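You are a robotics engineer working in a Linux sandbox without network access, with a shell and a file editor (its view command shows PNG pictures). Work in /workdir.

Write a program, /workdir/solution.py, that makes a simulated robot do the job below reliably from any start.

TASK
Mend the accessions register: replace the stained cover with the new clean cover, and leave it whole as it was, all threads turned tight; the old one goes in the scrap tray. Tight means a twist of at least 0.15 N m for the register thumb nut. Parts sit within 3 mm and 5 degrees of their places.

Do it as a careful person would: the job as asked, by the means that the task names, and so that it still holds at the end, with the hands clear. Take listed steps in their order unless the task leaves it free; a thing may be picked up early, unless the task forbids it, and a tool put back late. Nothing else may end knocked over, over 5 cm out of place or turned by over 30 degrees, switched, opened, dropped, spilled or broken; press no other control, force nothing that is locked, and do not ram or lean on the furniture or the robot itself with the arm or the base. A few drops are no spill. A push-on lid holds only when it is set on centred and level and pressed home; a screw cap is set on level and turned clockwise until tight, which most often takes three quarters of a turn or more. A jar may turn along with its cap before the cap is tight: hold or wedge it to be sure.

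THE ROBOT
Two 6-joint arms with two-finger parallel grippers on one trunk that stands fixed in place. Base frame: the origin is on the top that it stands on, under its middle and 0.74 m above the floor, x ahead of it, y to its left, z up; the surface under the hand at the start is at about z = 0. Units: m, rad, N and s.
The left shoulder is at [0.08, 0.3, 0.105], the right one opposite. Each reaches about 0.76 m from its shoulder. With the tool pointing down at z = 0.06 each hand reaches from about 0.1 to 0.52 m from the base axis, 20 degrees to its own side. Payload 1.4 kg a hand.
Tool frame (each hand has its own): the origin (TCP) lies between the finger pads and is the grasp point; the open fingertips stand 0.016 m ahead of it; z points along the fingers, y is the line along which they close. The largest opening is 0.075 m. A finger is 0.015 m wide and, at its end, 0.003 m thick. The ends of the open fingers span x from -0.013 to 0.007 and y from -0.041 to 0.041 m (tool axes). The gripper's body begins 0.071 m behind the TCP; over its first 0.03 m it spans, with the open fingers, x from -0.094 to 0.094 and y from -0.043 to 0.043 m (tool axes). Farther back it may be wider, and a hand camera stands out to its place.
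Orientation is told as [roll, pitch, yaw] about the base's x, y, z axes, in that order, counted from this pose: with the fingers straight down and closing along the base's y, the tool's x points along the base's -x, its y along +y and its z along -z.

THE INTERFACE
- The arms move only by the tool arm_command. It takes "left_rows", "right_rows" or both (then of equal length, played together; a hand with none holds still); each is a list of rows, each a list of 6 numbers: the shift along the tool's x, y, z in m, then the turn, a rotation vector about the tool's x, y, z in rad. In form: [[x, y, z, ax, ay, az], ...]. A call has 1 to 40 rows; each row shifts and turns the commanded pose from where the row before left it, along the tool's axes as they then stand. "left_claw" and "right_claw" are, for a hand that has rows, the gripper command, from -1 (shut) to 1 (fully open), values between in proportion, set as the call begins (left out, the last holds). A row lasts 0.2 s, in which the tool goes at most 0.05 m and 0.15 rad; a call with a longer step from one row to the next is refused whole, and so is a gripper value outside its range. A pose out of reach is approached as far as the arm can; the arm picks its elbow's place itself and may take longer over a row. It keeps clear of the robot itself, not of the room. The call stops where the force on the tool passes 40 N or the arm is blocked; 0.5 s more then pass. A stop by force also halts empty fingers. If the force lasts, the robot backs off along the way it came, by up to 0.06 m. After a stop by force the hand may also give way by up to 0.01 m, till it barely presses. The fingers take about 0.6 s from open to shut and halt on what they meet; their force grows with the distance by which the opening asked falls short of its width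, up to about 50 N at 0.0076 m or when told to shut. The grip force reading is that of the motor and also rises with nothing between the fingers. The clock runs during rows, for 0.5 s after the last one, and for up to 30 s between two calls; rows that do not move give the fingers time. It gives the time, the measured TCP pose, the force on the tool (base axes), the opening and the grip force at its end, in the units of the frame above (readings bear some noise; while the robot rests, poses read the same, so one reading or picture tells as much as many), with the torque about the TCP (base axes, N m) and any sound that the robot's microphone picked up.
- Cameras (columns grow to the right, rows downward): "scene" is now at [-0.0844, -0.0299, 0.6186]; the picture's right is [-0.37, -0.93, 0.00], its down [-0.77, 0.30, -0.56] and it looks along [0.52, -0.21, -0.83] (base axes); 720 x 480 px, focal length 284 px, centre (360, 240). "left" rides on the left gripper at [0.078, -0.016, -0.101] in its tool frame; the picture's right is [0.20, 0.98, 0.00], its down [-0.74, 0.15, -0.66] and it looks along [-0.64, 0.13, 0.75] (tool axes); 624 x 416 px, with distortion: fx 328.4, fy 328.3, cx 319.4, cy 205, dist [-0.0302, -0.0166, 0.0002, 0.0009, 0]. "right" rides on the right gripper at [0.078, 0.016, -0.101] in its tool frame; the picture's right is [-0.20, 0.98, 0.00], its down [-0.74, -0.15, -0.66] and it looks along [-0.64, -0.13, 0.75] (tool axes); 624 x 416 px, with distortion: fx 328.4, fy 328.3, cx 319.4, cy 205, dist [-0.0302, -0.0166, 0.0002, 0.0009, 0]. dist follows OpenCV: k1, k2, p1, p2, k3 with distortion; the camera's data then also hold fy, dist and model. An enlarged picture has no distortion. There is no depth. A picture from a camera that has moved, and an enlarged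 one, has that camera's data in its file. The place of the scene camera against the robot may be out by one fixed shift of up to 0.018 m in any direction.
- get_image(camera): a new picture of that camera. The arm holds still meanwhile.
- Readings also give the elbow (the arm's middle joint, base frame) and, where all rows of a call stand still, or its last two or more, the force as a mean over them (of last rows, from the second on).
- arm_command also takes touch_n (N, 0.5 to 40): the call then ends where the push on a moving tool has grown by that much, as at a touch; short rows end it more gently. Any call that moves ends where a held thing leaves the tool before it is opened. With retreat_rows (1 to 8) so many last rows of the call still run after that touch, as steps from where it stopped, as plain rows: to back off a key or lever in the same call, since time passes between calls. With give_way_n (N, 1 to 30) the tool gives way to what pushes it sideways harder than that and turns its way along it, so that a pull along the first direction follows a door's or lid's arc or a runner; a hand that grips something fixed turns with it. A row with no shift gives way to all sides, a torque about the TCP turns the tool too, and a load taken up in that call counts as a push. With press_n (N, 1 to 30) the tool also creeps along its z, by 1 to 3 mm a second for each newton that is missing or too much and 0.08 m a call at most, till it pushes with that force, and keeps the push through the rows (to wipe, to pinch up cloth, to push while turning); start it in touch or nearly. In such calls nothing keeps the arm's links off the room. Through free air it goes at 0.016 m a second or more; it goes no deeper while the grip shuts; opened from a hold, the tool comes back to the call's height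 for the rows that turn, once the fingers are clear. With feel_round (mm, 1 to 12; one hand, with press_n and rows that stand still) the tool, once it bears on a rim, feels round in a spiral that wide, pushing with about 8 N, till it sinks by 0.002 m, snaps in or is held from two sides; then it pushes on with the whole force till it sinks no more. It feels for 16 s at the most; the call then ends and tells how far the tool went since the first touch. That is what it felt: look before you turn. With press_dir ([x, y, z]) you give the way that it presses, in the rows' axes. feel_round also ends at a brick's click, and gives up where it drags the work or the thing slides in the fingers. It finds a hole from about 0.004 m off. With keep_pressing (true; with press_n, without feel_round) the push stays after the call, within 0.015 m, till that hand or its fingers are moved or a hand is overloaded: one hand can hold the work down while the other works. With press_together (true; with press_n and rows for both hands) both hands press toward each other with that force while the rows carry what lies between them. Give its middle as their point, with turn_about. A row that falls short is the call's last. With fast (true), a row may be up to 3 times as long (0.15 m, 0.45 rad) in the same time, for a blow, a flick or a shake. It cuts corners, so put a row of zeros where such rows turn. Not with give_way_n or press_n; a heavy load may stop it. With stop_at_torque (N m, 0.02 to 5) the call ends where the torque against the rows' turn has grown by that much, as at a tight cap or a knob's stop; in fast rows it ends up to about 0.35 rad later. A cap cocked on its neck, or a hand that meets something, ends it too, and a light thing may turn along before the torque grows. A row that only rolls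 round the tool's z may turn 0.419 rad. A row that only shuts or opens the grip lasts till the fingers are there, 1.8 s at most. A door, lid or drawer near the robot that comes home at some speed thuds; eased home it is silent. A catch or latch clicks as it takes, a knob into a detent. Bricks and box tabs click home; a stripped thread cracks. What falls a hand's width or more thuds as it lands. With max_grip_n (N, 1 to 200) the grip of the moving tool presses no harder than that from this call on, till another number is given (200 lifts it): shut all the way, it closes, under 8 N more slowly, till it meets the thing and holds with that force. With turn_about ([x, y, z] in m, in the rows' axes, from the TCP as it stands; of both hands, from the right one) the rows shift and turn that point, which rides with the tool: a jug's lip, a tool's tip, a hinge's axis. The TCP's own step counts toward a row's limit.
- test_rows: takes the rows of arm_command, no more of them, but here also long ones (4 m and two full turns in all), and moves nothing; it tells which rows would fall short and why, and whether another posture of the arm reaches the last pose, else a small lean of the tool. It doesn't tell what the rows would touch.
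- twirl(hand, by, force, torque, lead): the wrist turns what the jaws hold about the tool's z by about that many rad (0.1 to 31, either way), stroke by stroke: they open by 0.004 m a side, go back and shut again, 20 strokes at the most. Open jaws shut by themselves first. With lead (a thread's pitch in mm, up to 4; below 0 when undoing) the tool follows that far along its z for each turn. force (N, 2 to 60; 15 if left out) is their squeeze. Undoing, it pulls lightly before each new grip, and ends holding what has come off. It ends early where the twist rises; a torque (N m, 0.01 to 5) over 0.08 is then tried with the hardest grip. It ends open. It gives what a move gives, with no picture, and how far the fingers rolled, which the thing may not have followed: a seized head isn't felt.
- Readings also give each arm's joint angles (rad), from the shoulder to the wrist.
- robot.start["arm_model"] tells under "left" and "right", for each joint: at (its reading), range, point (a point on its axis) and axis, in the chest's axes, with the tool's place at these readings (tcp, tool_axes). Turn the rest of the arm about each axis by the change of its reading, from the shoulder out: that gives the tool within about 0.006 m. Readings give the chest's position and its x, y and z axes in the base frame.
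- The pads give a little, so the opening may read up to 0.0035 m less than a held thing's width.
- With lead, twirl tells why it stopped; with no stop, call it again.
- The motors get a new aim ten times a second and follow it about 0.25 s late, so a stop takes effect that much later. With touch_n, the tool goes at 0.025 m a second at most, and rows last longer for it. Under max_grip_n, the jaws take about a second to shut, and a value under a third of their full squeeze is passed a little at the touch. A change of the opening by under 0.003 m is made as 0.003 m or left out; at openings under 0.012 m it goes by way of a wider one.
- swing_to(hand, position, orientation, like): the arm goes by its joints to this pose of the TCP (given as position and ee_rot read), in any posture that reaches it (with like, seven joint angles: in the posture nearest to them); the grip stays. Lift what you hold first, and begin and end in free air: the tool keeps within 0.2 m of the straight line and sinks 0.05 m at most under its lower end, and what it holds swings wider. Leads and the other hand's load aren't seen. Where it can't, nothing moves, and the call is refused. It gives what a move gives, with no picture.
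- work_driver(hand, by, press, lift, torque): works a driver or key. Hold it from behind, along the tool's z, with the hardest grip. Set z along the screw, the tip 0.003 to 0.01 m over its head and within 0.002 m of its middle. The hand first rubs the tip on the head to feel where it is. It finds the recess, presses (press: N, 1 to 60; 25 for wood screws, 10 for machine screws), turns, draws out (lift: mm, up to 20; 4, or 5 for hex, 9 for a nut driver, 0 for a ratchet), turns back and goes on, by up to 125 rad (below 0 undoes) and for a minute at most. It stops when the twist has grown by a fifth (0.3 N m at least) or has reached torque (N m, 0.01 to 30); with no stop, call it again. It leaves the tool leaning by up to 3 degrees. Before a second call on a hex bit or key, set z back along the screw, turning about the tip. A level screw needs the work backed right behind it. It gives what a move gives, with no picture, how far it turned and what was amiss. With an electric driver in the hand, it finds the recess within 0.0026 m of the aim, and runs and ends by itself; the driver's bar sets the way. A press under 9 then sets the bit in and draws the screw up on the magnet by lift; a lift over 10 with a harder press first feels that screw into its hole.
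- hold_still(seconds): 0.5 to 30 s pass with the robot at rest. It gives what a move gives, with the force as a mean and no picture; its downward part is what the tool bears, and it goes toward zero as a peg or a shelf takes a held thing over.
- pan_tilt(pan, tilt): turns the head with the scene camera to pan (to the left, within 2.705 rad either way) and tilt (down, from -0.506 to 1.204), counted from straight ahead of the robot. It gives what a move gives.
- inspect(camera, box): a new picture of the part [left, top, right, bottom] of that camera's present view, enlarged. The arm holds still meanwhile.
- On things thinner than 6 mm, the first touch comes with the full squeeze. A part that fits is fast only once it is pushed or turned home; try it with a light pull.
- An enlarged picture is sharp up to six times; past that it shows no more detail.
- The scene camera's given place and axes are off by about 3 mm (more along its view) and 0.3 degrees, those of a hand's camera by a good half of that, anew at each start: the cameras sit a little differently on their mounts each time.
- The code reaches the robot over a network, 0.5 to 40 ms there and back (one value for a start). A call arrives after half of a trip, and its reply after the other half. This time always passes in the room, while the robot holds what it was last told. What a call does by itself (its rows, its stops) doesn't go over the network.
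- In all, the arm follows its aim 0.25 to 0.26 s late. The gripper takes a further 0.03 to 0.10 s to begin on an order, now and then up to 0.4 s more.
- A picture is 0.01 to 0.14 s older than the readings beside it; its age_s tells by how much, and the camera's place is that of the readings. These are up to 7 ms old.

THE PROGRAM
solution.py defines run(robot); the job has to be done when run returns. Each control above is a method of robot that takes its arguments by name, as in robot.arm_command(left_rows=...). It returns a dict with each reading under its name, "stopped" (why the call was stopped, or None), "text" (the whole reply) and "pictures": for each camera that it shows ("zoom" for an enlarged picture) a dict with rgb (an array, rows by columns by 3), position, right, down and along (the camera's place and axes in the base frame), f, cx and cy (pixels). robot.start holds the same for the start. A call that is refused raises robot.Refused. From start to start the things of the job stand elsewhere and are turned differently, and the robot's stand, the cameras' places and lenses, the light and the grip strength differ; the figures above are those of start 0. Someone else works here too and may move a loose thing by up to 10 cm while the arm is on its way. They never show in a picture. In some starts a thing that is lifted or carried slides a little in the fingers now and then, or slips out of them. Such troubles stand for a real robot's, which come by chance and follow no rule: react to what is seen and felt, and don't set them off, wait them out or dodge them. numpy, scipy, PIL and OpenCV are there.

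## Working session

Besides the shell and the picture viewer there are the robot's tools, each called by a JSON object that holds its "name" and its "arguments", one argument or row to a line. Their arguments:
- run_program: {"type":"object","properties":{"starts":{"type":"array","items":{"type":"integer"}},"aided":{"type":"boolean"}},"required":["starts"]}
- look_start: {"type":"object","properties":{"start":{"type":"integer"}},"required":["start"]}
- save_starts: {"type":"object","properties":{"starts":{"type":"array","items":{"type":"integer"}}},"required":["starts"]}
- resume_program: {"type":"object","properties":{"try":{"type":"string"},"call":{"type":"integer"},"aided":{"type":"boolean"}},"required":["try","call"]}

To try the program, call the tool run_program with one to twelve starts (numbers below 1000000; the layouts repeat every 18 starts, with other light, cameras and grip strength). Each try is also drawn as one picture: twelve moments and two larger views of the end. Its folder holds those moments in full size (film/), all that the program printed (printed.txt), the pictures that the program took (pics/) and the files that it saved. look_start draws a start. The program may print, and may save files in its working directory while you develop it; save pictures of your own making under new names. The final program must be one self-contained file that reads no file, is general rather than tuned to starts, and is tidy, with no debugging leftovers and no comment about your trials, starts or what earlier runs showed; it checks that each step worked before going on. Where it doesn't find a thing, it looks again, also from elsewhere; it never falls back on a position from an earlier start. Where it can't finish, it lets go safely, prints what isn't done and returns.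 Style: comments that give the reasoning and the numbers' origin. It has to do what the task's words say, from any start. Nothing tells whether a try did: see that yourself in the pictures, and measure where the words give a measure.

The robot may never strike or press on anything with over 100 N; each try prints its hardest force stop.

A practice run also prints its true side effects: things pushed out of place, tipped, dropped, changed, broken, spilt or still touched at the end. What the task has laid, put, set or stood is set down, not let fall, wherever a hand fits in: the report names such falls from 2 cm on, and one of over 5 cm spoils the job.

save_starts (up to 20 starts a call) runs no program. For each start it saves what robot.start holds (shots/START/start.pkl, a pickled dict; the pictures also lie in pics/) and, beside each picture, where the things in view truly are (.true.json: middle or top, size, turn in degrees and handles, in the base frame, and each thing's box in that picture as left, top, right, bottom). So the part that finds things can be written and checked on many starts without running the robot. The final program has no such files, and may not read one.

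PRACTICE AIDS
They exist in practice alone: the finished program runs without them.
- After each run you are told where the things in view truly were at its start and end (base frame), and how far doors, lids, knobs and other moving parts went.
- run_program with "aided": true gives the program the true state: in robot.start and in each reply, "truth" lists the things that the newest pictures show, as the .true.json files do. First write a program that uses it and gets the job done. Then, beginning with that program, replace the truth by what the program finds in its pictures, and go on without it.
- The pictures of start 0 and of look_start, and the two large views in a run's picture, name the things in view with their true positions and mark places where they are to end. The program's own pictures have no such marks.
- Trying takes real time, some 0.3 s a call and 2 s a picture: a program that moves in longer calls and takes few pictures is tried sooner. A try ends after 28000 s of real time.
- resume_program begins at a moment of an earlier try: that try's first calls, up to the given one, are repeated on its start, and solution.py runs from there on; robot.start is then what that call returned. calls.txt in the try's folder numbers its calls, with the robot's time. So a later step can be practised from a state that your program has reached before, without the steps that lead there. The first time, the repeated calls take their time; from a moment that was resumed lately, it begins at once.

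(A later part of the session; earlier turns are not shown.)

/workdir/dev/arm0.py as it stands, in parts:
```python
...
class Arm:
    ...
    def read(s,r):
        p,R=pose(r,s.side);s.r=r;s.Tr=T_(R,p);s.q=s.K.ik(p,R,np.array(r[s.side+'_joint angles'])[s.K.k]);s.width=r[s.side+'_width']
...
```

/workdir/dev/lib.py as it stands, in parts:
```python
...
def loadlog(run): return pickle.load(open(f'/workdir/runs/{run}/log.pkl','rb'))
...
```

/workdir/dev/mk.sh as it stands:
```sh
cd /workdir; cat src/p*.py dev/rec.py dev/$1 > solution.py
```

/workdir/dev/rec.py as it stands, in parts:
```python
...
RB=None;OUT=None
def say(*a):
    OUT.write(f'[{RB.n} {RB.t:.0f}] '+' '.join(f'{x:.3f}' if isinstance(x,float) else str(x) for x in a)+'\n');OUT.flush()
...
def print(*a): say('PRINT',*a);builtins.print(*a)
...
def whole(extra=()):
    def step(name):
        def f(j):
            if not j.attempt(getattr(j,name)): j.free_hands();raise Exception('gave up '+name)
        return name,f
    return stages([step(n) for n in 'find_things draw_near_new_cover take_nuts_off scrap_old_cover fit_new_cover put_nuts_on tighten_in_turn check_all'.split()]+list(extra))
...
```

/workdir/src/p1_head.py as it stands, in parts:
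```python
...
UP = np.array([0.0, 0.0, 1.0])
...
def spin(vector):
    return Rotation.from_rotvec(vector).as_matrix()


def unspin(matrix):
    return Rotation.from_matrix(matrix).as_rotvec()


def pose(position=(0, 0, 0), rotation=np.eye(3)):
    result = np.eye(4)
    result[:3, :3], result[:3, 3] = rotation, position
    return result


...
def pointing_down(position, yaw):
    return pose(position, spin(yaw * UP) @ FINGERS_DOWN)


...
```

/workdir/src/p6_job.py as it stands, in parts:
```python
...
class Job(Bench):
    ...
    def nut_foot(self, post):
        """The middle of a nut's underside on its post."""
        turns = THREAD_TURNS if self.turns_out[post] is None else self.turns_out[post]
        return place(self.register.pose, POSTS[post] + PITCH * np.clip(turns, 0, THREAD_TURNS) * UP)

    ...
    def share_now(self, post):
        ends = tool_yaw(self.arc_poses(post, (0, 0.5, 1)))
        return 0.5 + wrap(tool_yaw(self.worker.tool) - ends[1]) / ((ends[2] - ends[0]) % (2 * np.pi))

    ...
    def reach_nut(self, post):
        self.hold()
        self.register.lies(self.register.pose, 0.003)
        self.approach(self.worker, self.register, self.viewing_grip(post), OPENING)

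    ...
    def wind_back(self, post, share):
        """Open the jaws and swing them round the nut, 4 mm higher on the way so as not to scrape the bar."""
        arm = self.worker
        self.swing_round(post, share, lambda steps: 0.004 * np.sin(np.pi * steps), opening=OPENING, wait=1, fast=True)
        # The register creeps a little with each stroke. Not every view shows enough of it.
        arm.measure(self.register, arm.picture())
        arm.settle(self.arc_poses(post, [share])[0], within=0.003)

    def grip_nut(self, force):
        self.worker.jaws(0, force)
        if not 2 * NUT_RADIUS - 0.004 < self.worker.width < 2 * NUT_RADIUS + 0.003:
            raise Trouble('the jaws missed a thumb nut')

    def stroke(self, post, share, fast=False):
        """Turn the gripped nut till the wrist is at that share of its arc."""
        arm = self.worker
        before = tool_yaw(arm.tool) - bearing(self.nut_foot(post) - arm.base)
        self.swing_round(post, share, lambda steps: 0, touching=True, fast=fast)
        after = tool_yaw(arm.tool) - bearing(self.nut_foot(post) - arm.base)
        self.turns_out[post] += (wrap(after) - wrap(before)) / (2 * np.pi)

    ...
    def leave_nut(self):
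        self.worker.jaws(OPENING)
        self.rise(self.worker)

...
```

```bash
cd /workdir; grep -v "  mv\|fit .* OK" runs/028_start31/trace.txt | cut -c1-190 | head -90
```

```text
[234 492] ===== put_nuts_on
[234 492] > hold
[234 492] > release
[243 525] > pick_nut thumb nut
[243 525] > approach left thumb nut  0.052
[249 533] > take left thumb nut 0.024 50
[252 538] > start_nut 1
[252 538] > carry left 
[255 544]   load in register [-92.   39.9  34.9] tilt 0.200
[258 547]   load in register [-91.   41.7  26.2] tilt 0.100
[264 554]   aim 6 [-3.5 -1.3  1.1] -> [ 0.5  0.7 -0.8]
[265 554]   load in register [-91.4  43.4  24.8] tilt 0.200
[266 556]   aim 1 [ 3.9  1.  -0.6] -> [-1.5  1.8 -0.5]
[267 556]   load in register [-90.8  42.4  24.8] tilt 0.000
[267 556]   aim 0 [-0.7  1.2 -0.5] -> [-0.7  1.2 -0.5]
[271 566]   load in register [-92.9  39.9  22.5] tilt 1.200
[273 568]   load in register [-92.1  38.5  32.2] tilt 1.600
[273 568]   comes_off True
[274 569] > carry left 
[277 572]   load in register [-87.6  44.1  34.9] tilt 0.400
[280 575]   load in register [-88.1  42.9  27.9] tilt 0.300
[283 578]   aim 3 [-8.9  7.2  1.8] -> [-0.1 -1.6  1.1]
[284 578]   load in register [-90.3  44.1  26. ] tilt 0.600
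[284 578]   aim 0 [ 0.2 -0.2  2.2] -> [ 0.2 -0.2  2.2]
[288 588]   load in register [-91.2  43.3  19.3] tilt 1.700
[290 590]   load in register [-91.2  43.2  19.4] tilt 3.000
[291 592]   comes_off False
[292 594] > screw_down 1
[327 690] > tighten 1
[348 735]   TIGHTENED 1 0.685 -> -0.168 0.410
[350 738] > hold
[350 738] > pick_nut thumb nut
[350 738] > approach left thumb nut  0.052
[357 750] > take left thumb nut 0.024 50
[360 754] > start_nut 0
[360 754] > carry left 
[363 758]   load in register [-87.8 -43.3  35.5] tilt 0.200
[365 760]   load in register [-89.8 -41.5  28.8] tilt 0.200
[366 762]   aim 1 [-4.9  8.6  8.1] -> [-0.8 -0.   0.4]
[367 762]   load in register [-91.  -41.4  29.4] tilt 0.600
[372 767]   aim 5 [-1.2  3.2  3.4] -> [ 0.6 -0.7  2. ]
[373 767]   load in register [-91.8 -41.3  26.1] tilt 0.800
[374 768]   aim 1 [ 2.9 -0.1  3.2] -> [-1.  -1.5  3. ]
[378 778]   load in register [-94.4 -43.1  22.7] tilt 1.200
[380 780]   load in register [-94.3 -43.3  33.3] tilt 1.200
[380 780]   comes_off True
[381 782] > carry left 
[384 784]   load in register [-88.4 -39.3  37.5] tilt 0.300
[386 786]   load in register [-88.3 -40.2  27.6] tilt 0.300
[390 791]   aim 4 [-6.  10.6  5.5] -> [ 0.4  0.8 -4.2]
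[391 791]   load in register [-91.3 -39.3  27.7] tilt 0.500
[392 792]   aim 1 [ 5.3 -0.4 -4.1] -> [ 1.3 -1.3 -4.1]
[393 792]   load in register [-90.9 -40.   27.7] tilt 0.300
[394 793]   aim 1 [ 2.1 -0.7 -3.9] -> [-0.8  1.1 -3.9]
[398 803]   load in register [-90.2 -40.9  19.5] tilt 2.100
[400 805]   load in register [-90.  -40.9  19.2] tilt 2.200
[401 807]   comes_off False
[402 809] > screw_down 0
[441 908] > tighten 0
[457 946]   TIGHTENED 0 0.674 -> -0.204 0.400
[460 950] CHECKPOINT put_nuts_on call 460
[460 950] ===== tighten_in_turn
[460 950] > reach_nut 1
[460 950] > hold
[460 950] > approach left register  0.052
[466 959] > tighten 1
[478 982]   TIGHTENED 1 0.000 -> -0.185 0.440
[480 985] > reach_nut 0
[480 985] > hold
[480 985] > approach left register  0.052
[486 996] > tighten 0
[490 1004]   TIGHTENED 0 0.000 -> -0.077 0.400
[492 1007] > reach_nut 1
[492 1007] > hold
[492 1007] > approach left register  0.052
[498 1019] > tighten 1
[503 1028]   TIGHTENED 1 0.000 -> -0.064 0.390
[505 1031] > reach_nut 0
[505 1031] > hold
[505 1031] > approach left register  0.052
[513 1044] > tighten 0
[515 1048]   TIGHTENED 0 0.000 -> -0.007 0.420
[518 1052] CHECKPOINT tighten_in_turn call 518
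[518 1052] ===== check_all
[518 1052] > release
[520 1056] > survey 
[527 1071] CHECKPOINT check_all call 527
[527 1071] ===== undo
[527 1071] > reach_nut 0
[527 1071] > hold
```

```bash
cd /workdir; awk -F'[][ ]' '$2>=326 && $2<=349 || $2>=465 && $2<=479 || $2>=486&&$2<=490|| $2>=498&&$2<=503|| $2>=513&&$2<=515 || $2>535' runs/028_start31/trace.txt | grep "mv\|UNDO\|TIGHT" | sed -e 's/miss \[[^]]*\]//' -e 's/  */ /g' | cut -c1-140
```

```text
[327 690] mv l 16 F T tcp [480. 141.2 56.1] [ -6 -2 5 -18 3 12] w 23.500 F [ 5. -1.1 0.2] Mz 0.050
[329 695] mv l 15 F tcp [475.1 132.5 58.1] [ 5 -6 1 -3 -8 3] w 52.200 F [ 7. -0.8 -0.1] Mz -0.030
[331 696] mv l 1 tcp [477.4 134.6 57.4] [ -1 -5 3 -11 -6 -1] w 52.200 F [-4. 1.6 0.3] Mz 0.070
[332 698] mv l 1 tcp [476.9 135.8 54.4] [ 2 7 -8 2 6 1] w 52.200 F [-6.8 1.3 -1.4] Mz 0.040
[334 701] mv l 2 T tcp [477. 136.2 54.7] [ 0 -2 6 -10 2 17] w 23.500 F [-3.2 0.9 -0.9] Mz 0.060
[335 704] mv l 9 T tcp [474.1 134.3 54.8] [ 2 2 0 -2 -6 6] w 23.500 F [-6.9 2.9 -0.9] Mz 0.110
[336 708] mv l 9 T tcp [473.2 136.9 55.3] [ 2 -2 3 -4 2 7] w 23.500 F [ 8.8 -2.5 2.2] Mz 0.130
[337 711] mv l 9 T tcp [473.9 139. 55.6] [ -2 -18 29 -24 -3 9] w 23.500 F [-0.6 1.3 -2.1] Mz 0.070
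[338 714] mv l 9 T tcp [477.3 139.9 55.4] [ 0 6 -12 0 6 12] w 23.500 F [ 6.7 -2.4 0.8] Mz 0.080
[339 718] mv l 13 F tcp [474.9 132.4 57.5] [ 4 -4 -2 0 -9 1] w 52.500 F [ 6.7 -0.6 1.2] Mz -0.030
[341 719] mv l 1 tcp [476.4 135. 55. ] [ -1 -3 7 -10 -7 1] w 52.500 F [0.2 0.4 1.1] Mz 0.010
[343 723] mv l 2 T tcp [477. 135.3 54.2] [ 0 0 3 -9 -1 10] w 23.800 F [-4.4 0.8 -1.4] Mz 0.050
[344 726] mv l 9 T tcp [473.4 134.1 54.2] [ 5 1 1 2 3 19] w 23.800 F [-7.5 2.2 -2.4] Mz 0.180
[345 729] mv l 8 T tcp [471.9 136.1 54.2] [ 0 10 -15 15 -4 29] w 23.500 F [-2.6 2.4 -0.2] Mz 0.320
[346 731] mv l 4 T tcp [471.9 137.6 54.2] [ 0 5 -5 9 4 38] w 23.200 F [-4.1 1.6 0.7] Mz 0.380
[347 733] mv l 2 T tcp [471.6 137.4 54.2] [-1 2 0 5 -1 37] w 23.200 F [-7.5 3.3 -1.9] Mz 0.340
[348 735] mv l 3 T tcp [472. 137.9 54.3] [-1 5 -6 8 2 38] w 23.200 F [-7.4 3.1 -1.4] Mz 0.410
[348 735] TIGHTENED 1 0.685 -> -0.168 0.410
[466 959] mv l 2 tcp [478.2 137.6 54.8] [ 0 8 -13 12 -5 0] w 52.200 F [ 7. -3.3 1. ] Mz -0.010
[468 962] mv l 2 T tcp [479.8 137.6 54.9] [-1 0 -1 -6 0 28] w 23.800 F [ 6.3 -4. 1.6] Mz 0.290
[469 964] mv l 5 T tcp [480.1 137.5 54.9] [ 0 -5 10 -17 -1 39] w 23.800 F [ 5.6 -3.4 0.3] Mz 0.380
[470 966] mv l 2 T tcp [480.2 137.3 54.8] [ 1 -6 10 -16 -1 34] w 23.800 F [ 5. -4. 1.] Mz 0.350
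[471 968] mv l 3 T tcp [480.5 137.5 54.8] [ 0 -7 11 -17 -1 31] w 23.800 F [ 4.7 -3.7 1.6] Mz 0.240
[472 972] mv l 15 F tcp [479.1 132.5 56. ] [ 4 -7 7 -7 0 -1] w 51.700 F [ 6.9 -1.1 0.9] Mz -0.050
[475 976] mv l 2 T tcp [480. 135. 55.8] [-3 -7 9 -5 -6 40] w 23.800 F [-4.8 0.3 -0.2] Mz 0.360
[476 978] mv l 2 T tcp [480.1 135.6 55.5] [-1 -5 4 0 4 40] w 23.800 F [-5.3 -0.1 0.5] Mz 0.360
[477 979] mv l 2 T tcp [479.7 135.2 55.6] [-1 -5 5 -1 0 39] w 23.800 F [-5.5 0.6 0.8] Mz 0.250
[478 982] mv l 6 T tcp [479.7 135.4 55.9] [ -4 4 -11 12 -1 45] w 23.200 F [-3.3 0.4 0.2] Mz 0.440
[478 982] TIGHTENED 1 0.000 -> -0.185 0.440
[486 996] mv l 2 tcp [431.3 207.3 54.4] [ 5 3 -4 6 0 -2] w 52.200 F [-0.2 -1.2 1.7] Mz 0.010
[488 1000] mv l 2 T tcp [431.9 206.5 54.1] [ 2 -7 12 -16 -6 24] w 23.500 F [ 6. -2.8 0.1] Mz 0.280
[489 1002] mv l 5 T tcp [432.4 206.3 54.2] [ 1 -6 8 -15 -11 42] w 23.500 F [ 3.5 -2.5 -0.2] Mz 0.360
[490 1004] mv l 2 T tcp [433.1 208. 53.9] [ -4 -8 14 -20 -12 33] w 23.500 F [ 5.4 -1.9 -0.7] Mz 0.400
[490 1004] TIGHTENED 0 0.000 -> -0.077 0.400
[498 1019] mv l 2 tcp [478.5 135.7 53.2] [-1 3 -1 1 -1 2] w 51.500 F [ 7.7 -1.6 1. ] Mz 0.060
[500 1023] mv l 2 T tcp [479.1 135.7 52.4] [-3 -2 13 -6 1 45] w 23.800 F [-5.8 1.2 0. ] Mz 0.350
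[501 1024] mv l 3 T tcp [479.2 135.7 52.4] [-3 6 -1 4 -1 38] w 23.800 F [-7.1 1.7 0.3] Mz 0.360
[502 1026] mv l 2 T tcp [479.5 136.2 52.5] [-4 1 7 -5 0 31] w 23.800 F [-8.4 1.5 -0.6] Mz 0.310
[503 1028] mv l 4 T tcp [480.2 136.4 52.5] [-6 5 0 -2 -1 49] w 23.200 F [-8.2 2.6 -0.8] Mz 0.390
[503 1028] TIGHTENED 1 0.000 -> -0.064 0.390
[513 1044] mv l 1 tcp [432.7 207.8 54.6] [-1 -1 2 -6 0 0] w 52.200 F [0.6 0.5 1.7] Mz 0.000
[515 1048] mv l 2 T tcp [431.9 207.5 53.5] [-1 7 -6 -1 -1 37] w 23.800 F [ 5.2 -3.3 0.1] Mz 0.420
[515 1048] TIGHTENED 0 0.000 -> -0.007 0.420
[537 1104] mv l 23 tcp [431. 207.8 104. ] [ -1 8 -10 9 -10 -2] w 51.700 F [-5.5 2.2 -1.5] Mz 0.060
[539 1106] mv l 2 tcp [432.1 207. 72.3] [ 1 4 -5 5 -1 -2] w 51.700 F [0.9 0.9 2.4] Mz -0.080
[541 1108] mv l 2 tcp [431.6 207.5 54.5] [ 0 -4 6 -5 -2 1] w 51.700 F [0.4 0.4 0.8] Mz -0.050
[543 1111] mv l 2 T tcp [431.8 208.7 54.1] [ 1 1 2 5 4 -24] w 23.500 F [-5.9 1.8 -1.8] Mz -0.260
[544 1113] mv l 2 T tcp [431.7 208. 54. ] [ 2 0 4 4 0 -39] w 23.500 F [-3.8 2.1 -1.3] Mz -0.310
[545 1115] mv l 3 T tcp [431.6 207.6 53.9] [ 3 3 -1 7 1 -35] w 23.200 F [-3.9 3.4 -1.3] Mz -0.290
[546 1116] mv l 3 T tcp [431. 207.6 53.9] [ 4 5 -2 9 2 -34] w 23.200 F [-4.8 2. -2. ] Mz -0.280
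[547 1118] mv l 3 T tcp [430.6 207.5 53.8] [ 4 4 -1 8 2 -32] w 23.200 F [-5.2 1.4 -2.1] Mz -0.250
[548 1120] mv l 3 T tcp [430.6 207.2 53.9] [ 3 5 -3 8 1 -29] w 23.200 F [-3.7 2.1 -1.5] Mz -0.280
[549 1122] mv l 3 T tcp [430. 207.1 54. ] [ 3 1 3 2 1 -22] w 23.200 F [-5.8 1.5 -2.1] Mz -0.240
[550 1124] mv l 3 T tcp [429.9 206.8 54.1] [ 3 4 -2 6 0 -26] w 23.200 F [-4.7 2.2 -2.9] Mz -0.200
[551 1125] mv l 3 T tcp [430.6 206.6 53.8] [ 1 3 1 0 0 -19] w 23.200 F [-2.9 2.3 -2.3] Mz -0.200
[551 1125] UNDO 0 [(0.0, -0.26), (0.04, -0.31), (0.19, -0.29), (0.34, -0.28), (0.49, -0.25), (0.64, -0.28), (0.8, -0.24), (0.96, -0.2), (1.1
[553 1128] mv l 3 tcp [429.8 205. 84.7] [-1 5 -1 3 -2 4] w 52.200 F [-0.5 -0.5 -2.3] Mz -0.040
[555 1134] mv l 16 tcp [478.8 134.2 103.6] [ 1 3 1 3 -1 -3] w 52.200 F [-6.9 3. -2.9] Mz -0.080
[557 1136] mv l 2 tcp [478.2 134. 69. ] [1 6 4 0 1 0] w 52.200 F [-6.8 2.5 -1.9] Mz -0.060
[559 1137] mv l 2 tcp [479.5 134.1 53.9] [ -1 8 -11 5 -1 -1] w 52.200 F [ 6.7 -1.3 0.8] Mz 0.040
[561 1141] mv l 2 T tcp [479.4 134.9 54.3] [ 0 2 -3 -2 4 -20] w 23.500 F [ 7. -0.5 0.3] Mz -0.180
[562 1142] mv l 2 T tcp [479.2 134.7 54.3] [ 0 -4 8 -12 1 -27] w 23.500 F [ 7.1 -1.4 -0.1] Mz -0.170
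[563 1144] mv l 3 T tcp [479.4 133.9 54.3] [ 1 0 2 -11 -1 -50] w 23.500 F [6.4 0. 0.9] Mz -0.380
[564 1146] mv l 3 T tcp [479.9 133.7 54.3] [ 1 -2 6 -15 1 -44] w 23.500 F [ 6.1 -0.2 -0.1] Mz -0.370
[565 1148] mv l 3 T tcp [479.9 131.6 54.4] [ 4 3 -3 -8 -1 -42] w 23.500 F [ 5.1 -1.7 0.5] Mz -0.360
[566 1150] mv l 3 T tcp [480.2 131.1 54.4] [ 5 -7 14 -22 -1 -25] w 23.500 F [ 8.2 -1.3 0.1] Mz -0.320
[567 1151] mv l 2 T tcp [480.9 131.5 54.5] [ 4 -3 7 -16 0 -23] w 23.500 F [ 7.4 -1.7 0.6] Mz -0.310
[568 1152] mv l 1 T tcp [481.5 133.4 54.6] [ -1 2 -2 -8 0 -30] w 23.500 F [ 1.2 -1.1 -2.4] Mz -0.280
```

```bash
cd /workdir; cat > dev/e12.py <<'E'
ATTEMPTS=3
_st=Job.stroke
def _st2(s,post,share,fast=False):
    _st(s,post,share,fast)
    if not fast and 'truth' in RB.start:
        r=RB.get_image(camera='scene');foot=s.nut_foot(post);r2=RB.get_image(camera=s.worker.side)
        T=[t for t in r2.get('truth',[]) if 'nut' in t['name'] and 'centre' in t and norm(t['centre'][:2]-foot[:2])<.03]
        say('  NUT',post,'hand',round(s.turns_out[post]*360),'true',[(t['yaw'],t['centre'][2]) for t in T],'Mz',float(s.twist))
Job.stroke=_st2
def undo(j):
    for post in (0,1):
        j.reach_nut(post);j.wind_back(post,.1);j.grip_nut(50);out=[]
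        for k in range(7):
            j.stroke(post,min(j.share_now(post)+(.03 if k<2 else .1),1));out.append((round(j.turns_out[post]*6.28,2),float(j.twist)))
        say('UNDO',post,[(round(float(a-out[0][0]),2),b) for a,b in out]);j.leave_nut()
def go(): whole([('undo',undo)])
E
sed -i 's/        r=RB.get_image(camera=.scene.);foot/        foot/' dev/e12.py; bash dev/mk.sh e12.py
```

```text
(no output)
```

{"name": "run_program", "arguments": {
  "starts": [26,27],
  "aided": true
}}

```text
start 26: the program ran to its end; ended at 955 s after 488 calls; force stops 0; side effects: register cover is still touched; picture: runs/029_start26/film.png
truly, at the start (base frame, m): accessions register middle [0.234, 0.094, 0.023], turned -87.0 degrees; clean cover middle [0.346, 0.4, 0.007], turned 23.0 degrees; register thumb nut middle [0.188, 0.183, 0.042], turned -87.0 degrees; register thumb nut middle [0.272, 0.187, 0.042], turned -87.0 degrees; stained cover middle [0.234, 0.094, 0.029], turned -87.0 degrees; scrap tray top [0.29, -0.23, 0.004], turned -90.0 degrees; scrap tray middle [0.29, -0.23, 0.012], turned -90.0 degrees; register leaflet middle [0.53, 0.015, 0.133], turned -95.0 degrees
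truly, at the end (base frame, m): accessions register middle [0.241, 0.094, 0.023], turned -92.0 degrees; clean cover middle [0.24, 0.094, 0.029], turned -92.0 degrees; register thumb nut middle [0.201, 0.186, 0.042], turned -144.0 degrees; register thumb nut middle [0.285, 0.184, 0.042], turned 132.0 degrees; stained cover middle [0.295, -0.222, 0.011], turned 90.0 degrees; scrap tray top [0.29, -0.23, 0.004], turned -90.0 degrees; scrap tray middle [0.29, -0.23, 0.012], turned -90.0 degrees; register leaflet middle [0.53, 0.015, 0.133], turned -95.0 degrees
Trouble: the clean cover is not where it was

start 27: the program ran to its end; ended at 550 s after 285 calls; force stops 0; side effects: none; picture: runs/029_start27/film.png
truly, at the start (base frame, m): accessions register middle [0.341, 0.112, 0.023], turned -93.0 degrees; clean cover middle [0.246, 0.377, 0.007], turned 71.0 degrees; register thumb nut middle [0.303, 0.204, 0.042], turned -93.0 degrees; register thumb nut middle [0.387, 0.201, 0.042], turned -93.0 degrees; stained cover middle [0.341, 0.112, 0.029], turned -93.0 degrees; scrap tray top [0.34, -0.23, 0.004], turned -90.0 degrees; scrap tray middle [0.34, -0.23, 0.012], turned -90.0 degrees; register leaflet middle [0.579, 0.176, 0.133], turned -94.0 degrees
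truly, at the end (base frame, m): accessions register middle [0.342, 0.108, 0.023], turned -93.0 degrees; clean cover middle [0.246, 0.377, 0.007], turned 71.0 degrees; register thumb nut middle [0.345, 0.261, 0.007], turned 41.0 degrees; register thumb nut middle [0.394, 0.313, 0.007], turned 43.0 degrees; stained cover middle [0.36, -0.221, 0.011], turned 89.0 degrees; scrap tray top [0.34, -0.23, 0.004], turned -90.0 degrees; scrap tray middle [0.34, -0.23, 0.012], turned -90.0 degrees; register leaflet middle [0.579, 0.176, 0.133], turned -94.0 degrees
Trouble: something is under the stained cover
Trouble: the jaws missed the clean cover
Trouble: the jaws missed the clean cover
Trouble: the jaws missed the clean cover
ent call last):
  File "solution.py", line 1909, in run
    try: go()
    def go(): whole([('undo',undo)])
  File "solution.py", line 1931, in whole
    return stages([step(n) for n in 'find_things draw_near_new_cover take_nuts_off scrap_old_cover fit_new_cover put_nuts_on tighten_in_turn check_all
  File "solution.py", line 1904, in stages
  File "solution.py", line 1929, in f
    if not j.attempt(getattr(j,name)): j.free_hands();raise Exception('gave up '+name)
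Exception: gave up fit_new_cover
```

```bash
cd /workdir; grep "NUT\|UNDO\|TIGHT\|PRINT\|=====\|comes_off\|STOP\|NOTE\|FAIL" runs/029_start26/trace.txt | sed -e 's/  */ /g' | cut -c1-150 | head -120
```

```text
[0 0] ===== find_things
[7 16] ===== draw_near_new_cover
[8 17] ===== take_nuts_off
[60 151] comes_off True
[116 280] comes_off True
[129 300] ===== scrap_old_cover
[163 363] ===== fit_new_cover
[166 371] fit cover_edges FAIL 21 0.000 [ 2.5 -9.3 -7.3] [ 0. 1. -1.]
[166 371] fit cover_edges FAIL 22 0.010 [ 3.3 -9.4 -7.6] [ 0. 1.2 -1.2]
[166 371] PRINT Trouble: the clean cover is not where it was
[202 440] ===== put_nuts_on
[239 508] comes_off False
[241 511] NUT 1 hand 2110 true [(70.0, 0.048)] Mz 0.070
[280 609] NUT 1 hand 159 true [(-78.0, 0.043)] Mz 0.060
[282 612] NUT 1 hand 111 true [(-126.0, 0.043)] Mz 0.110
[284 616] NUT 1 hand 63 true [(-174.0, 0.043)] Mz 0.080
[286 619] NUT 1 hand 15 true [(139.0, 0.043)] Mz 0.080
[288 622] NUT 1 hand -32 true [(93.0, 0.042)] Mz 0.280
[290 624] NUT 1 hand -54 true [(72.0, 0.042)] Mz 0.340
[292 626] NUT 1 hand -61 true [(65.0, 0.042)] Mz 0.360
[294 628] NUT 1 hand -65 true [(61.0, 0.042)] Mz 0.320
[296 630] NUT 1 hand -76 true [(51.0, 0.042)] Mz 0.400
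[296 630] TIGHTENED 1 0.453 -> -0.212 0.400
[327 675] comes_off False
[329 680] NUT 0 hand 2051 true [(101.0, 0.048)] Mz 0.090
[368 784] NUT 0 hand 54 true [(-95.0, 0.043)] Mz 0.070
[370 787] NUT 0 hand 5 true [(-144.0, 0.042)] Mz 0.080
[372 790] NUT 0 hand -44 true [(168.0, 0.042)] Mz 0.220
[374 793] NUT 0 hand -81 true [(141.0, 0.042)] Mz 0.270
[376 796] NUT 0 hand -104 true [(119.0, 0.042)] Mz 0.460
[376 796] TIGHTENED 0 0.163 -> -0.289 0.460
[379 800] ===== tighten_in_turn
[388 810] NUT 1 hand -3 true [(48.0, 0.042)] Mz 0.260
[390 813] NUT 1 hand -28 true [(23.0, 0.042)] Mz 0.400
[390 813] TIGHTENED 1 0.000 -> -0.078 0.400
[401 828] NUT 0 hand -3 true [(119.0, 0.042)] Mz 0.260
[403 831] NUT 0 hand -29 true [(99.0, 0.042)] Mz 0.530
[403 831] TIGHTENED 0 0.000 -> -0.080 0.530
[414 845] NUT 1 hand -3 true [(20.0, 0.042)] Mz 0.330
[416 846] NUT 1 hand -12 true [(11.0, 0.042)] Mz 0.420
[416 846] TIGHTENED 1 0.000 -> -0.033 0.420
[419 851] ===== check_all
[428 869] ===== undo
[447 906] NUT 0 hand -23 true [(99.0, 0.042)] Mz -0.260
[449 908] NUT 0 hand -17 true [(100.0, 0.042)] Mz -0.300
[451 910] NUT 0 hand 6 true [(120.0, 0.042)] Mz -0.330
[453 912] NUT 0 hand 29 true [(144.0, 0.042)] Mz -0.300
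[455 915] NUT 0 hand 53 true [(167.0, 0.042)] Mz -0.140
[457 917] NUT 0 hand 77 true [(-169.0, 0.042)] Mz -0.080
[459 919] NUT 0 hand 101 true [(-144.0, 0.042)] Mz -0.050
[459 919] UNDO 0 [(0.0, -0.26), (0.1, -0.3), (0.5, -0.33), (0.91, -0.3), (1.32, -0.14), (1.74, -0.08), (2.17, -0.05)]
[473 938] NUT 1 hand -7 true [(14.0, 0.042)] Mz -0.420
[475 940] NUT 1 hand -1 true [(20.0, 0.042)] Mz -0.350
[477 942] NUT 1 hand 20 true [(41.0, 0.042)] Mz -0.410
[479 944] NUT 1 hand 42 true [(63.0, 0.042)] Mz -0.270
[481 946] NUT 1 hand 65 true [(85.0, 0.042)] Mz -0.200
[483 949] NUT 1 hand 88 true [(108.0, 0.042)] Mz -0.150
[485 951] NUT 1 hand 111 true [(132.0, 0.042)] Mz -0.110
[485 951] UNDO 1 [(0.0, -0.42), (0.1, -0.35), (0.47, -0.41), (0.86, -0.27), (1.25, -0.2), (1.65, -0.15), (2.06, -0.11)]
```

```bash
cd /workdir; awk '/===== scrap/{f=1} f' runs/029_start27/trace.txt | sed -e 's/  */ /g' | cut -c1-135 | head -105
```

```text
[150 340] ===== scrap_old_cover
[150 340] > release
[152 344] mv r 5 tcp [337.5 28.9 87.4] miss [ 2.5 -0. 1.1] [ -4 3 -10 3 1 -2] w 0.700 F [ 0.6 -0.3 -1.5] Mz -0.020
[152 344] > survey 
[153 350] mv l 21 tcp [236.3 310.8 329. ] miss [-1.9 -0.6 5.9] [ -5 -27 2 -20 -11 -5] w 51.400 F [-0.1 -0.1 0.8] Mz 0.010
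[154 356] mv r 24 tcp [ 234.4 -301. 313.5] miss [-1.3 -2.8 -1.1] [-26 -18 19 -14 -12 -11] w 0.700 F [1. 0.9 1.3] Mz -0.020
[157 357] fit register_edges OK 304 0.970 [ 2.6 -3.1 1.8] [-0.3 -1.4 -2.5]
[158 357] fit cover_edges OK 373 1.000 [4.1 0.1 0.9] [-0.1 -0.8 -0.9]
[158 357] > pick_cover left stained cover 
[158 357] > approach left stained cover 0.052
[160 365] mv l 15 tcp [338.2 207.9 88.4] miss [-2. -1.2 -2.2] [6 3 4 2 0 4] w 51.400 F [1.1 0.9 1.1] Mz -0.080
[161 365] fit register_edges OK 162 0.700 [ 0.3 -0. 0.9] [ 0. 0.8 -0.3]
[162 367] mv l 2 tcp [337.8 209. 54.1] miss [-1.9 -0.2 -4.3] [ 1 7 9 -5 -4 3] w 51.400 F [-0.2 -0.8 1.8] Mz -0.070
[163 367] fit register_edges OK 162 0.700 [1.1 0.2 0.2] [-0.1 0.3 -0.1]
[164 368] mv l 2 tcp [335.7 210.4 42.2] miss [-3.5 0.6 1.7] [ 0 -8 -3 21 -4 1] w 51.400 F [-0.8 0.5 5.3] Mz -0.060
[165 370] mv l 1 tcp [335.9 210.3 42. ] miss [-3.3 0.5 1.5] [ 0 -8 -2 19 -4 -2] w 51.400 F [-1.9 0.1 6.5] Mz -0.040
[166 371] mv l 1 tcp [336.1 210.4 41.8] miss [-3.1 0.6 1.3] [-2 -7 -2 18 -6 -2] w 51.400 F [-3.2 1.2 7.3] Mz -0.120
[166 371] > take left stained cover 0.028 50
[168 373] fit register_edges OK 129 0.760 [-0.4 0.5 2.5] [-0.2 -0.1 0.2]
[169 377] mv l 13 tcp [343.5 209.8 83.7] miss [ 2.2 1. -4.9] [ 1 4 19 -31 12 1] w 27.400 F [-0.1 0.3 -3.8] Mz -0.070
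[170 377] fit cover_edges OK 146 0.700 [0. 0.1 0.1] [ 0. 0. -0.]
[170 377] > carry left 
[171 384] mv l 29 tcp [ 345.7 -138.5 56.4] miss [ 5.8 1. -10.7] [ -3 46 -44 15 23 -12] w 27.400 F [-3. 8.4 -2.8] Mz -0.050
[172 384] fit cover_edges OK 146 0.560 [ 0. 0.1 -0.3] [0.1 0. 0. ]
[173 384] > put_down left 0.040
[174 386] mv l 4 T tcp [ 343.1 -143.5 29.1] miss [ 3.5 -3.7 1.2] [ -1 9 -18 -7 4 -3] w 27.400 F [ 5.3 -7.3 2.3] Mz -0.060
[175 388] mv l 4 T tcp [ 343.3 -144. 29.2] miss [ 3.6 -4.2 8.2] [ -1 -11 -7 -13 5 -2] w 27.400 F [ 5.6 -7.1 3.5] Mz 0.000
[176 388] fit cover_edges OK 151 0.660 [-0.1 0.3 0.1] [ 0. 0. -0.2]
[176 388] PRINT Trouble: something is under the stained cover
[176 388] > start_afresh
[176 388] > set_down left
[177 388] fit cover_edges OK 149 0.650 [-0. 0. -0.1] [ 0. -0.1 -0. ]
[178 392] mv l 10 tcp [ 342.8 -144.2 59.3] miss [-0.5 -0.2 -5. ] [ 0 4 11 -10 -2 -1] w 27.400 F [-4.4 9.2 -3.9] Mz -0.030
[178 392] > carry left 
[179 398] mv l 26 tcp [340.3 148.1 79.9] miss [ 1.5 -0.7 -1.8] [ 4 4 5 -13 11 6] w 27.000 F [ 2.3 -3.1 -1.4] Mz 0.030
[180 398] fit cover_edges OK 169 0.810 [ 0.6 -5.4 2.7] [1. 0.7 0.6]
[180 398] > put_down left 0.052
[181 401] mv l 4 T tcp [341. 151. 49.2] miss [ 2.6 1.9 -1.7] [ -6 1 8 -18 5 -6] w 27.000 F [ 0.4 -0.7 2. ] Mz 0.030
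[182 402] mv l 3 T tcp [340.9 148.3 46.8] miss [ 2.5 -0.8 2.9] [-1 -7 -1 -8 2 -5] w 27.000 F [-0.7 0.3 6.5] Mz -0.010
[183 402] fit cover_edges OK 176 0.810 [ 0. -0. -0.2] [0.5 0. 0.1]
[185 406] mv l 4 tcp [342.7 145.2 87.2] miss [ 0.8 -1.6 0.9] [ 2 -14 15 -23 0 2] w 52.200 F [ 0.4 0.7 -3.2] Mz -0.030
[186 407] > release
[186 407] > survey 
[187 411] mv l 14 tcp [234.5 312. 324.8] miss [-3.3 0.4 1.5] [ -1 -18 6 -4 3 7] w 52.200 F [ 0.8 -2. -2.1] Mz 0.060
[190 412] fit cover_edges OK 376 1.000 [4.1 0.1 0.9] [-0.1 -0.8 -0.9]
[191 412] fit cover_edges OK 385 0.820 [ 4.6 1.7 -26.3] [-0.4 -0.5 -1. ]
[192 412] fit cover_edges OK 386 0.820 [ 4.6 1.7 -26.3] [-0.4 -0.5 -1. ]
[193 412] fit cover_edges OK 376 1.000 [4.1 0.1 0.9] [-0.1 -0.8 -0.9]
[193 412] > release
[193 412] > survey 
[196 418] fit cover_edges OK 376 1.000 [4.1 0.1 0.9] [-0.1 -0.8 -0.9]
[197 418] fit cover_edges OK 386 0.820 [ 4.6 1.7 -26.3] [-0.4 -0.5 -1. ]
[198 418] fit cover_edges OK 385 0.820 [ 4.6 1.7 -26.3] [-0.4 -0.5 -1. ]
[199 418] fit cover_edges OK 376 1.000 [4.1 0.1 0.9] [-0.1 -0.8 -0.9]
[199 418] > pick_cover right stained cover 
[199 418] > approach right stained cover 0.052
[201 433] mv r 31 tcp [349.8 151. 95.1] miss [0.8 2. 2.2] [ 1 -8 10 -16 5 -3] w 52.500 F [-2. -6.6 -1.5] Mz -0.030
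[202 433] fit register_edges OK 132 0.720 [5.8 8.7 5.7] [-0.1 -0.5 0.4]
[203 436] mv r 2 tcp [344.4 146.9 59.2] miss [-0.1 -0.8 -0.9] [ -1 12 -20 20 -2 3] w 52.500 F [4. 7.7 1.1] Mz -0.030
[204 436] fit register_edges OK 132 0.720 [ 0.1 1.3 -1.4] [ 0.1 0.1 -0. ]
[205 437] mv r 2 tcp [343.5 145.9 43.3] miss [-0.6 -1.9 0.2] [ 1 -10 19 -9 6 2] w 52.500 F [2.6 7. 1. ] Mz -0.040
[206 438] mv r 1 tcp [345.8 148.6 42.1] miss [ 1.7 0.7 -0.9] [ -2 1 3 -10 2 0] w 52.500 F [-1.8 -7.5 -1.2] Mz -0.050
[206 438] > take right stained cover 0.028 50
[208 440] fit register_edges OK 93 0.820 [-0.7 -1.7 0.5] [-0.4 0.5 0. ]
[209 444] mv r 11 tcp [343.7 148.7 79.2] miss [-1.4 1.1 -4. ] [ 0 4 4 -5 -12 -2] w 27.400 F [-2.7 -6.6 -3.5] Mz -0.040
[210 444] fit cover_edges OK 121 0.780 [-0. -0. -0.] [-0.1 0.1 -0. ]
[210 444] > carry right 
[211 452] mv r 24 tcp [ 351. -308.5 65.2] miss [ 0.8 0.1 -4. ] [ 0 12 0 -6 -1 -4] w 27.400 F [ 5.6 1.1 -0.1] Mz 0.030
[212 452] fit cover_edges OK 115 0.740 [-0.1 0.5 -2. ] [1. 0.8 0.1]
[213 452] > put_down right 0.040
[214 455] mv r 5 T tcp [ 352.1 -309.6 29.6] miss [ 2.1 -1. -0.1] [ 0 -7 4 -12 6 1] w 27.400 F [ 0.2 -0.2 -0.3] Mz 0.060
[215 456] mv r 3 T tcp [ 353.3 -309.1 27.6] miss [ 3.3 -0.5 4.9] [ 0 -16 -6 0 3 0] w 27.400 F [ 1.3 -0.8 4.3] Mz -0.010
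[216 456] fit cover_edges OK 97 0.540 [-0. -0. -0.1] [ 0.1 -0.1 -0.1]
[218 460] mv r 6 tcp [ 351. -306.2 86.8] miss [-0.3 1.1 0.5] [ 3 0 -1 3 -1 3] w 40.300 F [ 0. 0.2 -3.3] Mz 0.000
[218 460] > survey 
[219 466] mv r 22 tcp [ 233.4 -300.6 322.5] miss [-6.3 -3.2 7.5] [-36 -17 -24 13 -17 -7] w 40.300 F [0.1 1.8 2.8] Mz -0.050
[222 467] fit page_edges OK 304 0.870 [ 2.1 -1.4 3.2] [-0.3 0.1 0.2]
[223 467] fit cover_edges OK 333 0.720 [-6.4 -0.2 -4.6] [-0.4 0.2 0.4]
[224 467] fit cover_edges OK 376 1.000 [4.1 0.1 0.9] [-0.1 -0.8 -0.9]
[225 471] CHECKPOINT scrap_old_cover call 225
[225 471] ===== fit_new_cover
[225 471] > pick_cover left clean cover 
[225 471] > approach left clean cover 0.052
[227 477] mv l 17 tcp [221.1 302.3 85. ] miss [ 3.7 -0.2 0. ] [ -4 4 -5 -10 -3 -2] w 52.200 F [-0.3 -0.8 1.9] Mz 0.020
[228 477] fit cover_edges OK 249 0.960 [-1.2 -2.4 -3.3] [ 0. 0.5 -0.2]
[229 479] NOTE left hand out of reach, approa row 3 (row 3: the arm would meet the robot's body; short by 0.013 m and 0.0 rad)
[230 480] mv l 3 tcp [220. 301.4 61.3] miss [ 5.7 0.6 22.1] [ -3 -20 -80 84 2 -9] w 52.200 F [-0.5 1.3 1.4] Mz -0.040
[231 480] fit cover_edges OK 221 0.850 [ 1.1 0.1 -1. ] [0. 0.3 0.1]
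[232 480] NOTE left hand out of reach, approa row 1 (row 1: the arm would meet the robot's body; short by 0.005 m and 0.017 rad)
[233 482] mv l 4 tcp [220. 300.6 61. ] miss [ 5.9 0.1 40. ] [ -3 -48 -136 168 -2 -12] w 52.200 F [0.6 1. 2.1] Mz -0.030
[234 482] NOTE left hand out of reach, approa row 1 (row 1: the arm would meet the robot's body; short by 0.006 m and 0.017 rad)
[235 483] mv l 4 tcp [220. 300.6 61. ] miss [ 5.9 0.1 40. ] [ -3 -48 -136 168 -2 -12] w 52.200 F [0.6 0.9 1. ] Mz -0.050
[236 484] NOTE left hand out of reach, approa row 1 (row 1: the arm would meet the robot's body; short by 0.006 m and 0.017 rad)
[237 485] mv l 4 tcp [220. 300.6 61. ] miss [ 5.9 0.1 40. ] [ -3 -48 -136 168 -2 -12] w 52.200 F [-0.3 1.7 3.2] Mz -0.010
[237 485] > take left clean cover 0.028 50
[238 487] PRINT Trouble: the jaws missed the clean cover
[238 487] > start_afresh
[240 491] mv l 3 tcp [215.3 301.7 81.2] miss [-4.5 1. -5.3] [-4 5 21 -5 -2 -4] w 52.200 F [-0.1 -0.9 -2.9] Mz -0.050
[241 492] > release
[241 492] > survey 
[242 493] mv l 1 tcp [213.8 301.3 84.5] miss [-1.4 -0.6 -1.8] [ 5 2 7 -3 2 6] w 52.200 F [ 0. 1.6 -2.1] Mz -0.050
[243 498] mv l 17 tcp [234.7 310.2 326. ] miss [-3.2 -1. 3. ] [ 47 -14 -3 2 48 28] w 52.200 F [ 0.5 -0.5 -3.3] Mz -0.080
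[246 499] fit page_edges OK 304 0.870 [ 2.1 -1.4 3.2] [-0.3 0.1 0.2]
[247 499] fit cover_edges OK 332 0.710 [-6.4 -0.2 -4.6] [-0.4 0.2 0.4]
[248 499] fit cover_edges OK 373 1.000 [4.1 0.1 0.9] [-0.1 -0.8 -0.9]
```

```bash
cd /workdir; grep -l test_rows dev/*.py; grep -h -B8 -A6 test_rows dev/e*.py | head -50; sed -n '/=== fit_new/,/start_afresh/p' runs/029_start26/trace.txt | cut -c1-140; python - <<'E'
exec(open('/workdir/dev/lib.py').read())
L={e['n']:e for e in loadlog('029_start27')['log']}
for n in (227,230,233,235): r=L[n]['r'];print(n,r['left_position'],r['left_ee_rot'],r['left_joint angles'])
L={e['n']:e for e in loadlog('029_start26')['log']}
ims=[cv2.imread(f'/workdir/runs/029_start26/f166.jpg'),cv2.imread('/workdir/runs/029_start27/f231.jpg')]
cv2.imwrite('/workdir/tmp/m.png',np.hstack(ims))
E
```

```text
[163 363] ===== fit_new_cover
[163 363] > pick_cover left clean cover 
[163 363] > approach left clean cover  0.052
[165 371]   mv l 19   tcp [269.2 360.6  83.9] miss [-1.7 -2.9 -1.1] [ 7 -5  9  3 -1 11] w 52.100 F [ 0.8 -0.6  2.5] Mz -0.030
[166 371] fit cover_edges FAIL 21 0.000 [ 2.5 -9.3 -7.3] [ 0.  1. -1.]
[166 371] fit cover_edges FAIL 22 0.010 [ 3.3 -9.4 -7.6] [ 0.   1.2 -1.2]
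[166 371] PRINT Trouble: the clean cover is not where it was
[166 371] > start_afresh
227 [0.221, 0.2899, 0.084] [-0.035, -0.061, -0.316] [0.077, -0.304, 0.0, 2.236, 1.159, 1.524, -0.237]
230 [0.2196, 0.2894, 0.0605] [-0.025, -0.063, -0.316] [0.087, -0.297, 0.0, 2.325, 1.058, 1.532, -0.229]
233 [0.2196, 0.2894, 0.0605] [-0.025, -0.063, -0.316] [0.087, -0.297, 0.0, 2.325, 1.058, 1.532, -0.229]
235 [0.2196, 0.2894, 0.0605] [-0.025, -0.063, -0.316] [0.087, -0.297, 0.0, 2.325, 1.058, 1.532, -0.229]
```

View /workdir/tmp/m.png

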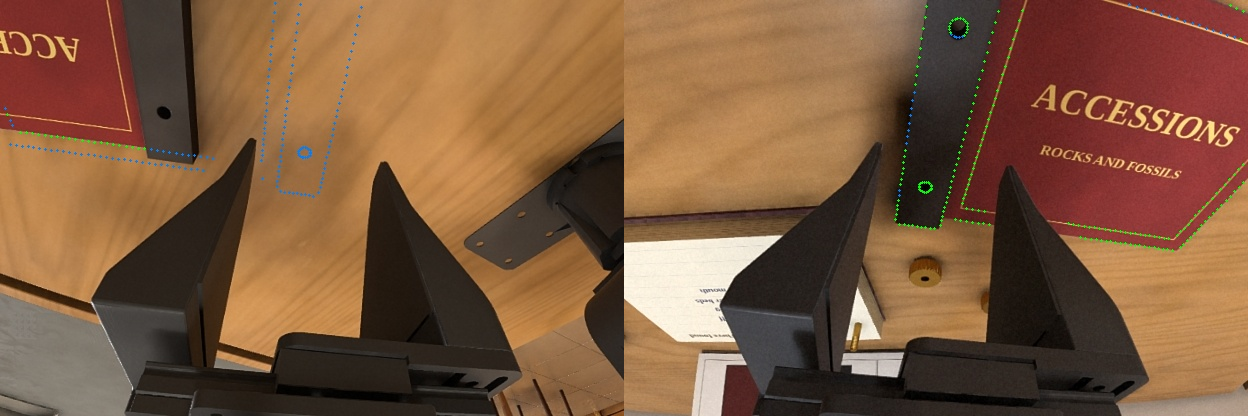

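```bash
cd /workdir; cat > dev/e13.py <<'E'
def go():
    j=Job(RB);out=[]
    for arm in j.arms:
        T=arm.read_pose
        for b in (-0.9,0.0,0.9) if arm.side=='left' else (0.5,):
          for yaw in (-1.8,-1.2,-.6,0,.6,1.2,1.8):
            for tilt in (0,.3,-.3):
              for z in (0.02,0.08):
                d=spin(b*UP)[:,0]
                P=[pointing_down(arm.base+r*d+z*UP,b+yaw)@pose(rotation=spin((0,tilt,0))) for r in np.arange(.25,.05,-.006)]
                P0=[T,pointing_down(arm.base+.3*d+.1*UP,b)]+P
                rows=[]
                for a,c in zip(P0,P0[1:]):
                    g=inv(a)@c;rows.append([*g[:3,3],*unspin(g[:3,:3])])
                r=RB.robot.test_rows(**{arm.side+'_rows':np.array(rows).tolist()})
                out.append((arm.side,b,yaw,tilt,z,np.array(P),r['text']))
    pickle.dump(out,open('self.pkl','wb'));print(out[0][-1][:700]);print(out[20][-1][:700])
E
bash dev/mk.sh e13.py
```

```text
(no output)
```

{"name": "run_program", "arguments": {
  "starts": [27],
  "aided": true
}}

```text
start 27: the program ran to its end; ended at 5 s after 168 calls; force stops 0; side effects: none; picture: runs/030_start27/film.png
truly, at the start (base frame, m): accessions register middle [0.341, 0.112, 0.023], turned -93.0 degrees; clean cover middle [0.246, 0.377, 0.007], turned 71.0 degrees; register thumb nut middle [0.303, 0.204, 0.042], turned -93.0 degrees; register thumb nut middle [0.387, 0.201, 0.042], turned -93.0 degrees; stained cover middle [0.341, 0.112, 0.029], turned -93.0 degrees; scrap tray top [0.34, -0.23, 0.004], turned -90.0 degrees; scrap tray middle [0.34, -0.23, 0.012], turned -90.0 degrees; register leaflet middle [0.579, 0.176, 0.133], turned -94.0 degrees
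truly, at the end (base frame, m): accessions register middle [0.341, 0.112, 0.023], turned -93.0 degrees; clean cover middle [0.246, 0.377, 0.007], turned 71.0 degrees; register thumb nut middle [0.303, 0.204, 0.042], turned -93.0 degrees; register thumb nut middle [0.387, 0.201, 0.042], turned -93.0 degrees; stained cover middle [0.341, 0.112, 0.029], turned -93.0 degrees; scrap tray top [0.34, -0.23, 0.004], turned -90.0 degrees; scrap tray middle [0.34, -0.23, 0.012], turned -90.0 degrees; register leaflet middle [0.579, 0.176, 0.133], turned -94.0 degrees
left hand would fall short: row 17, 18, 19, 20, 21, 22, 23, 24, 25, 26, 27, 28, 29, 30, 31, 32, 33, 34, 35 (row 17: the arm would meet the robot's body; short by 0.006 m and 0.0 rad; no clear posture reaches the last pose from here)
left hand would fall short: row 23, 24, 25, 26, 27, 28, 29, 30, 31, 32, 33, 34, 35 (row 23: the arm would meet the robot's body; short by 0.004 m and 0.0 rad; no clear posture reaches the last pose from here)
```

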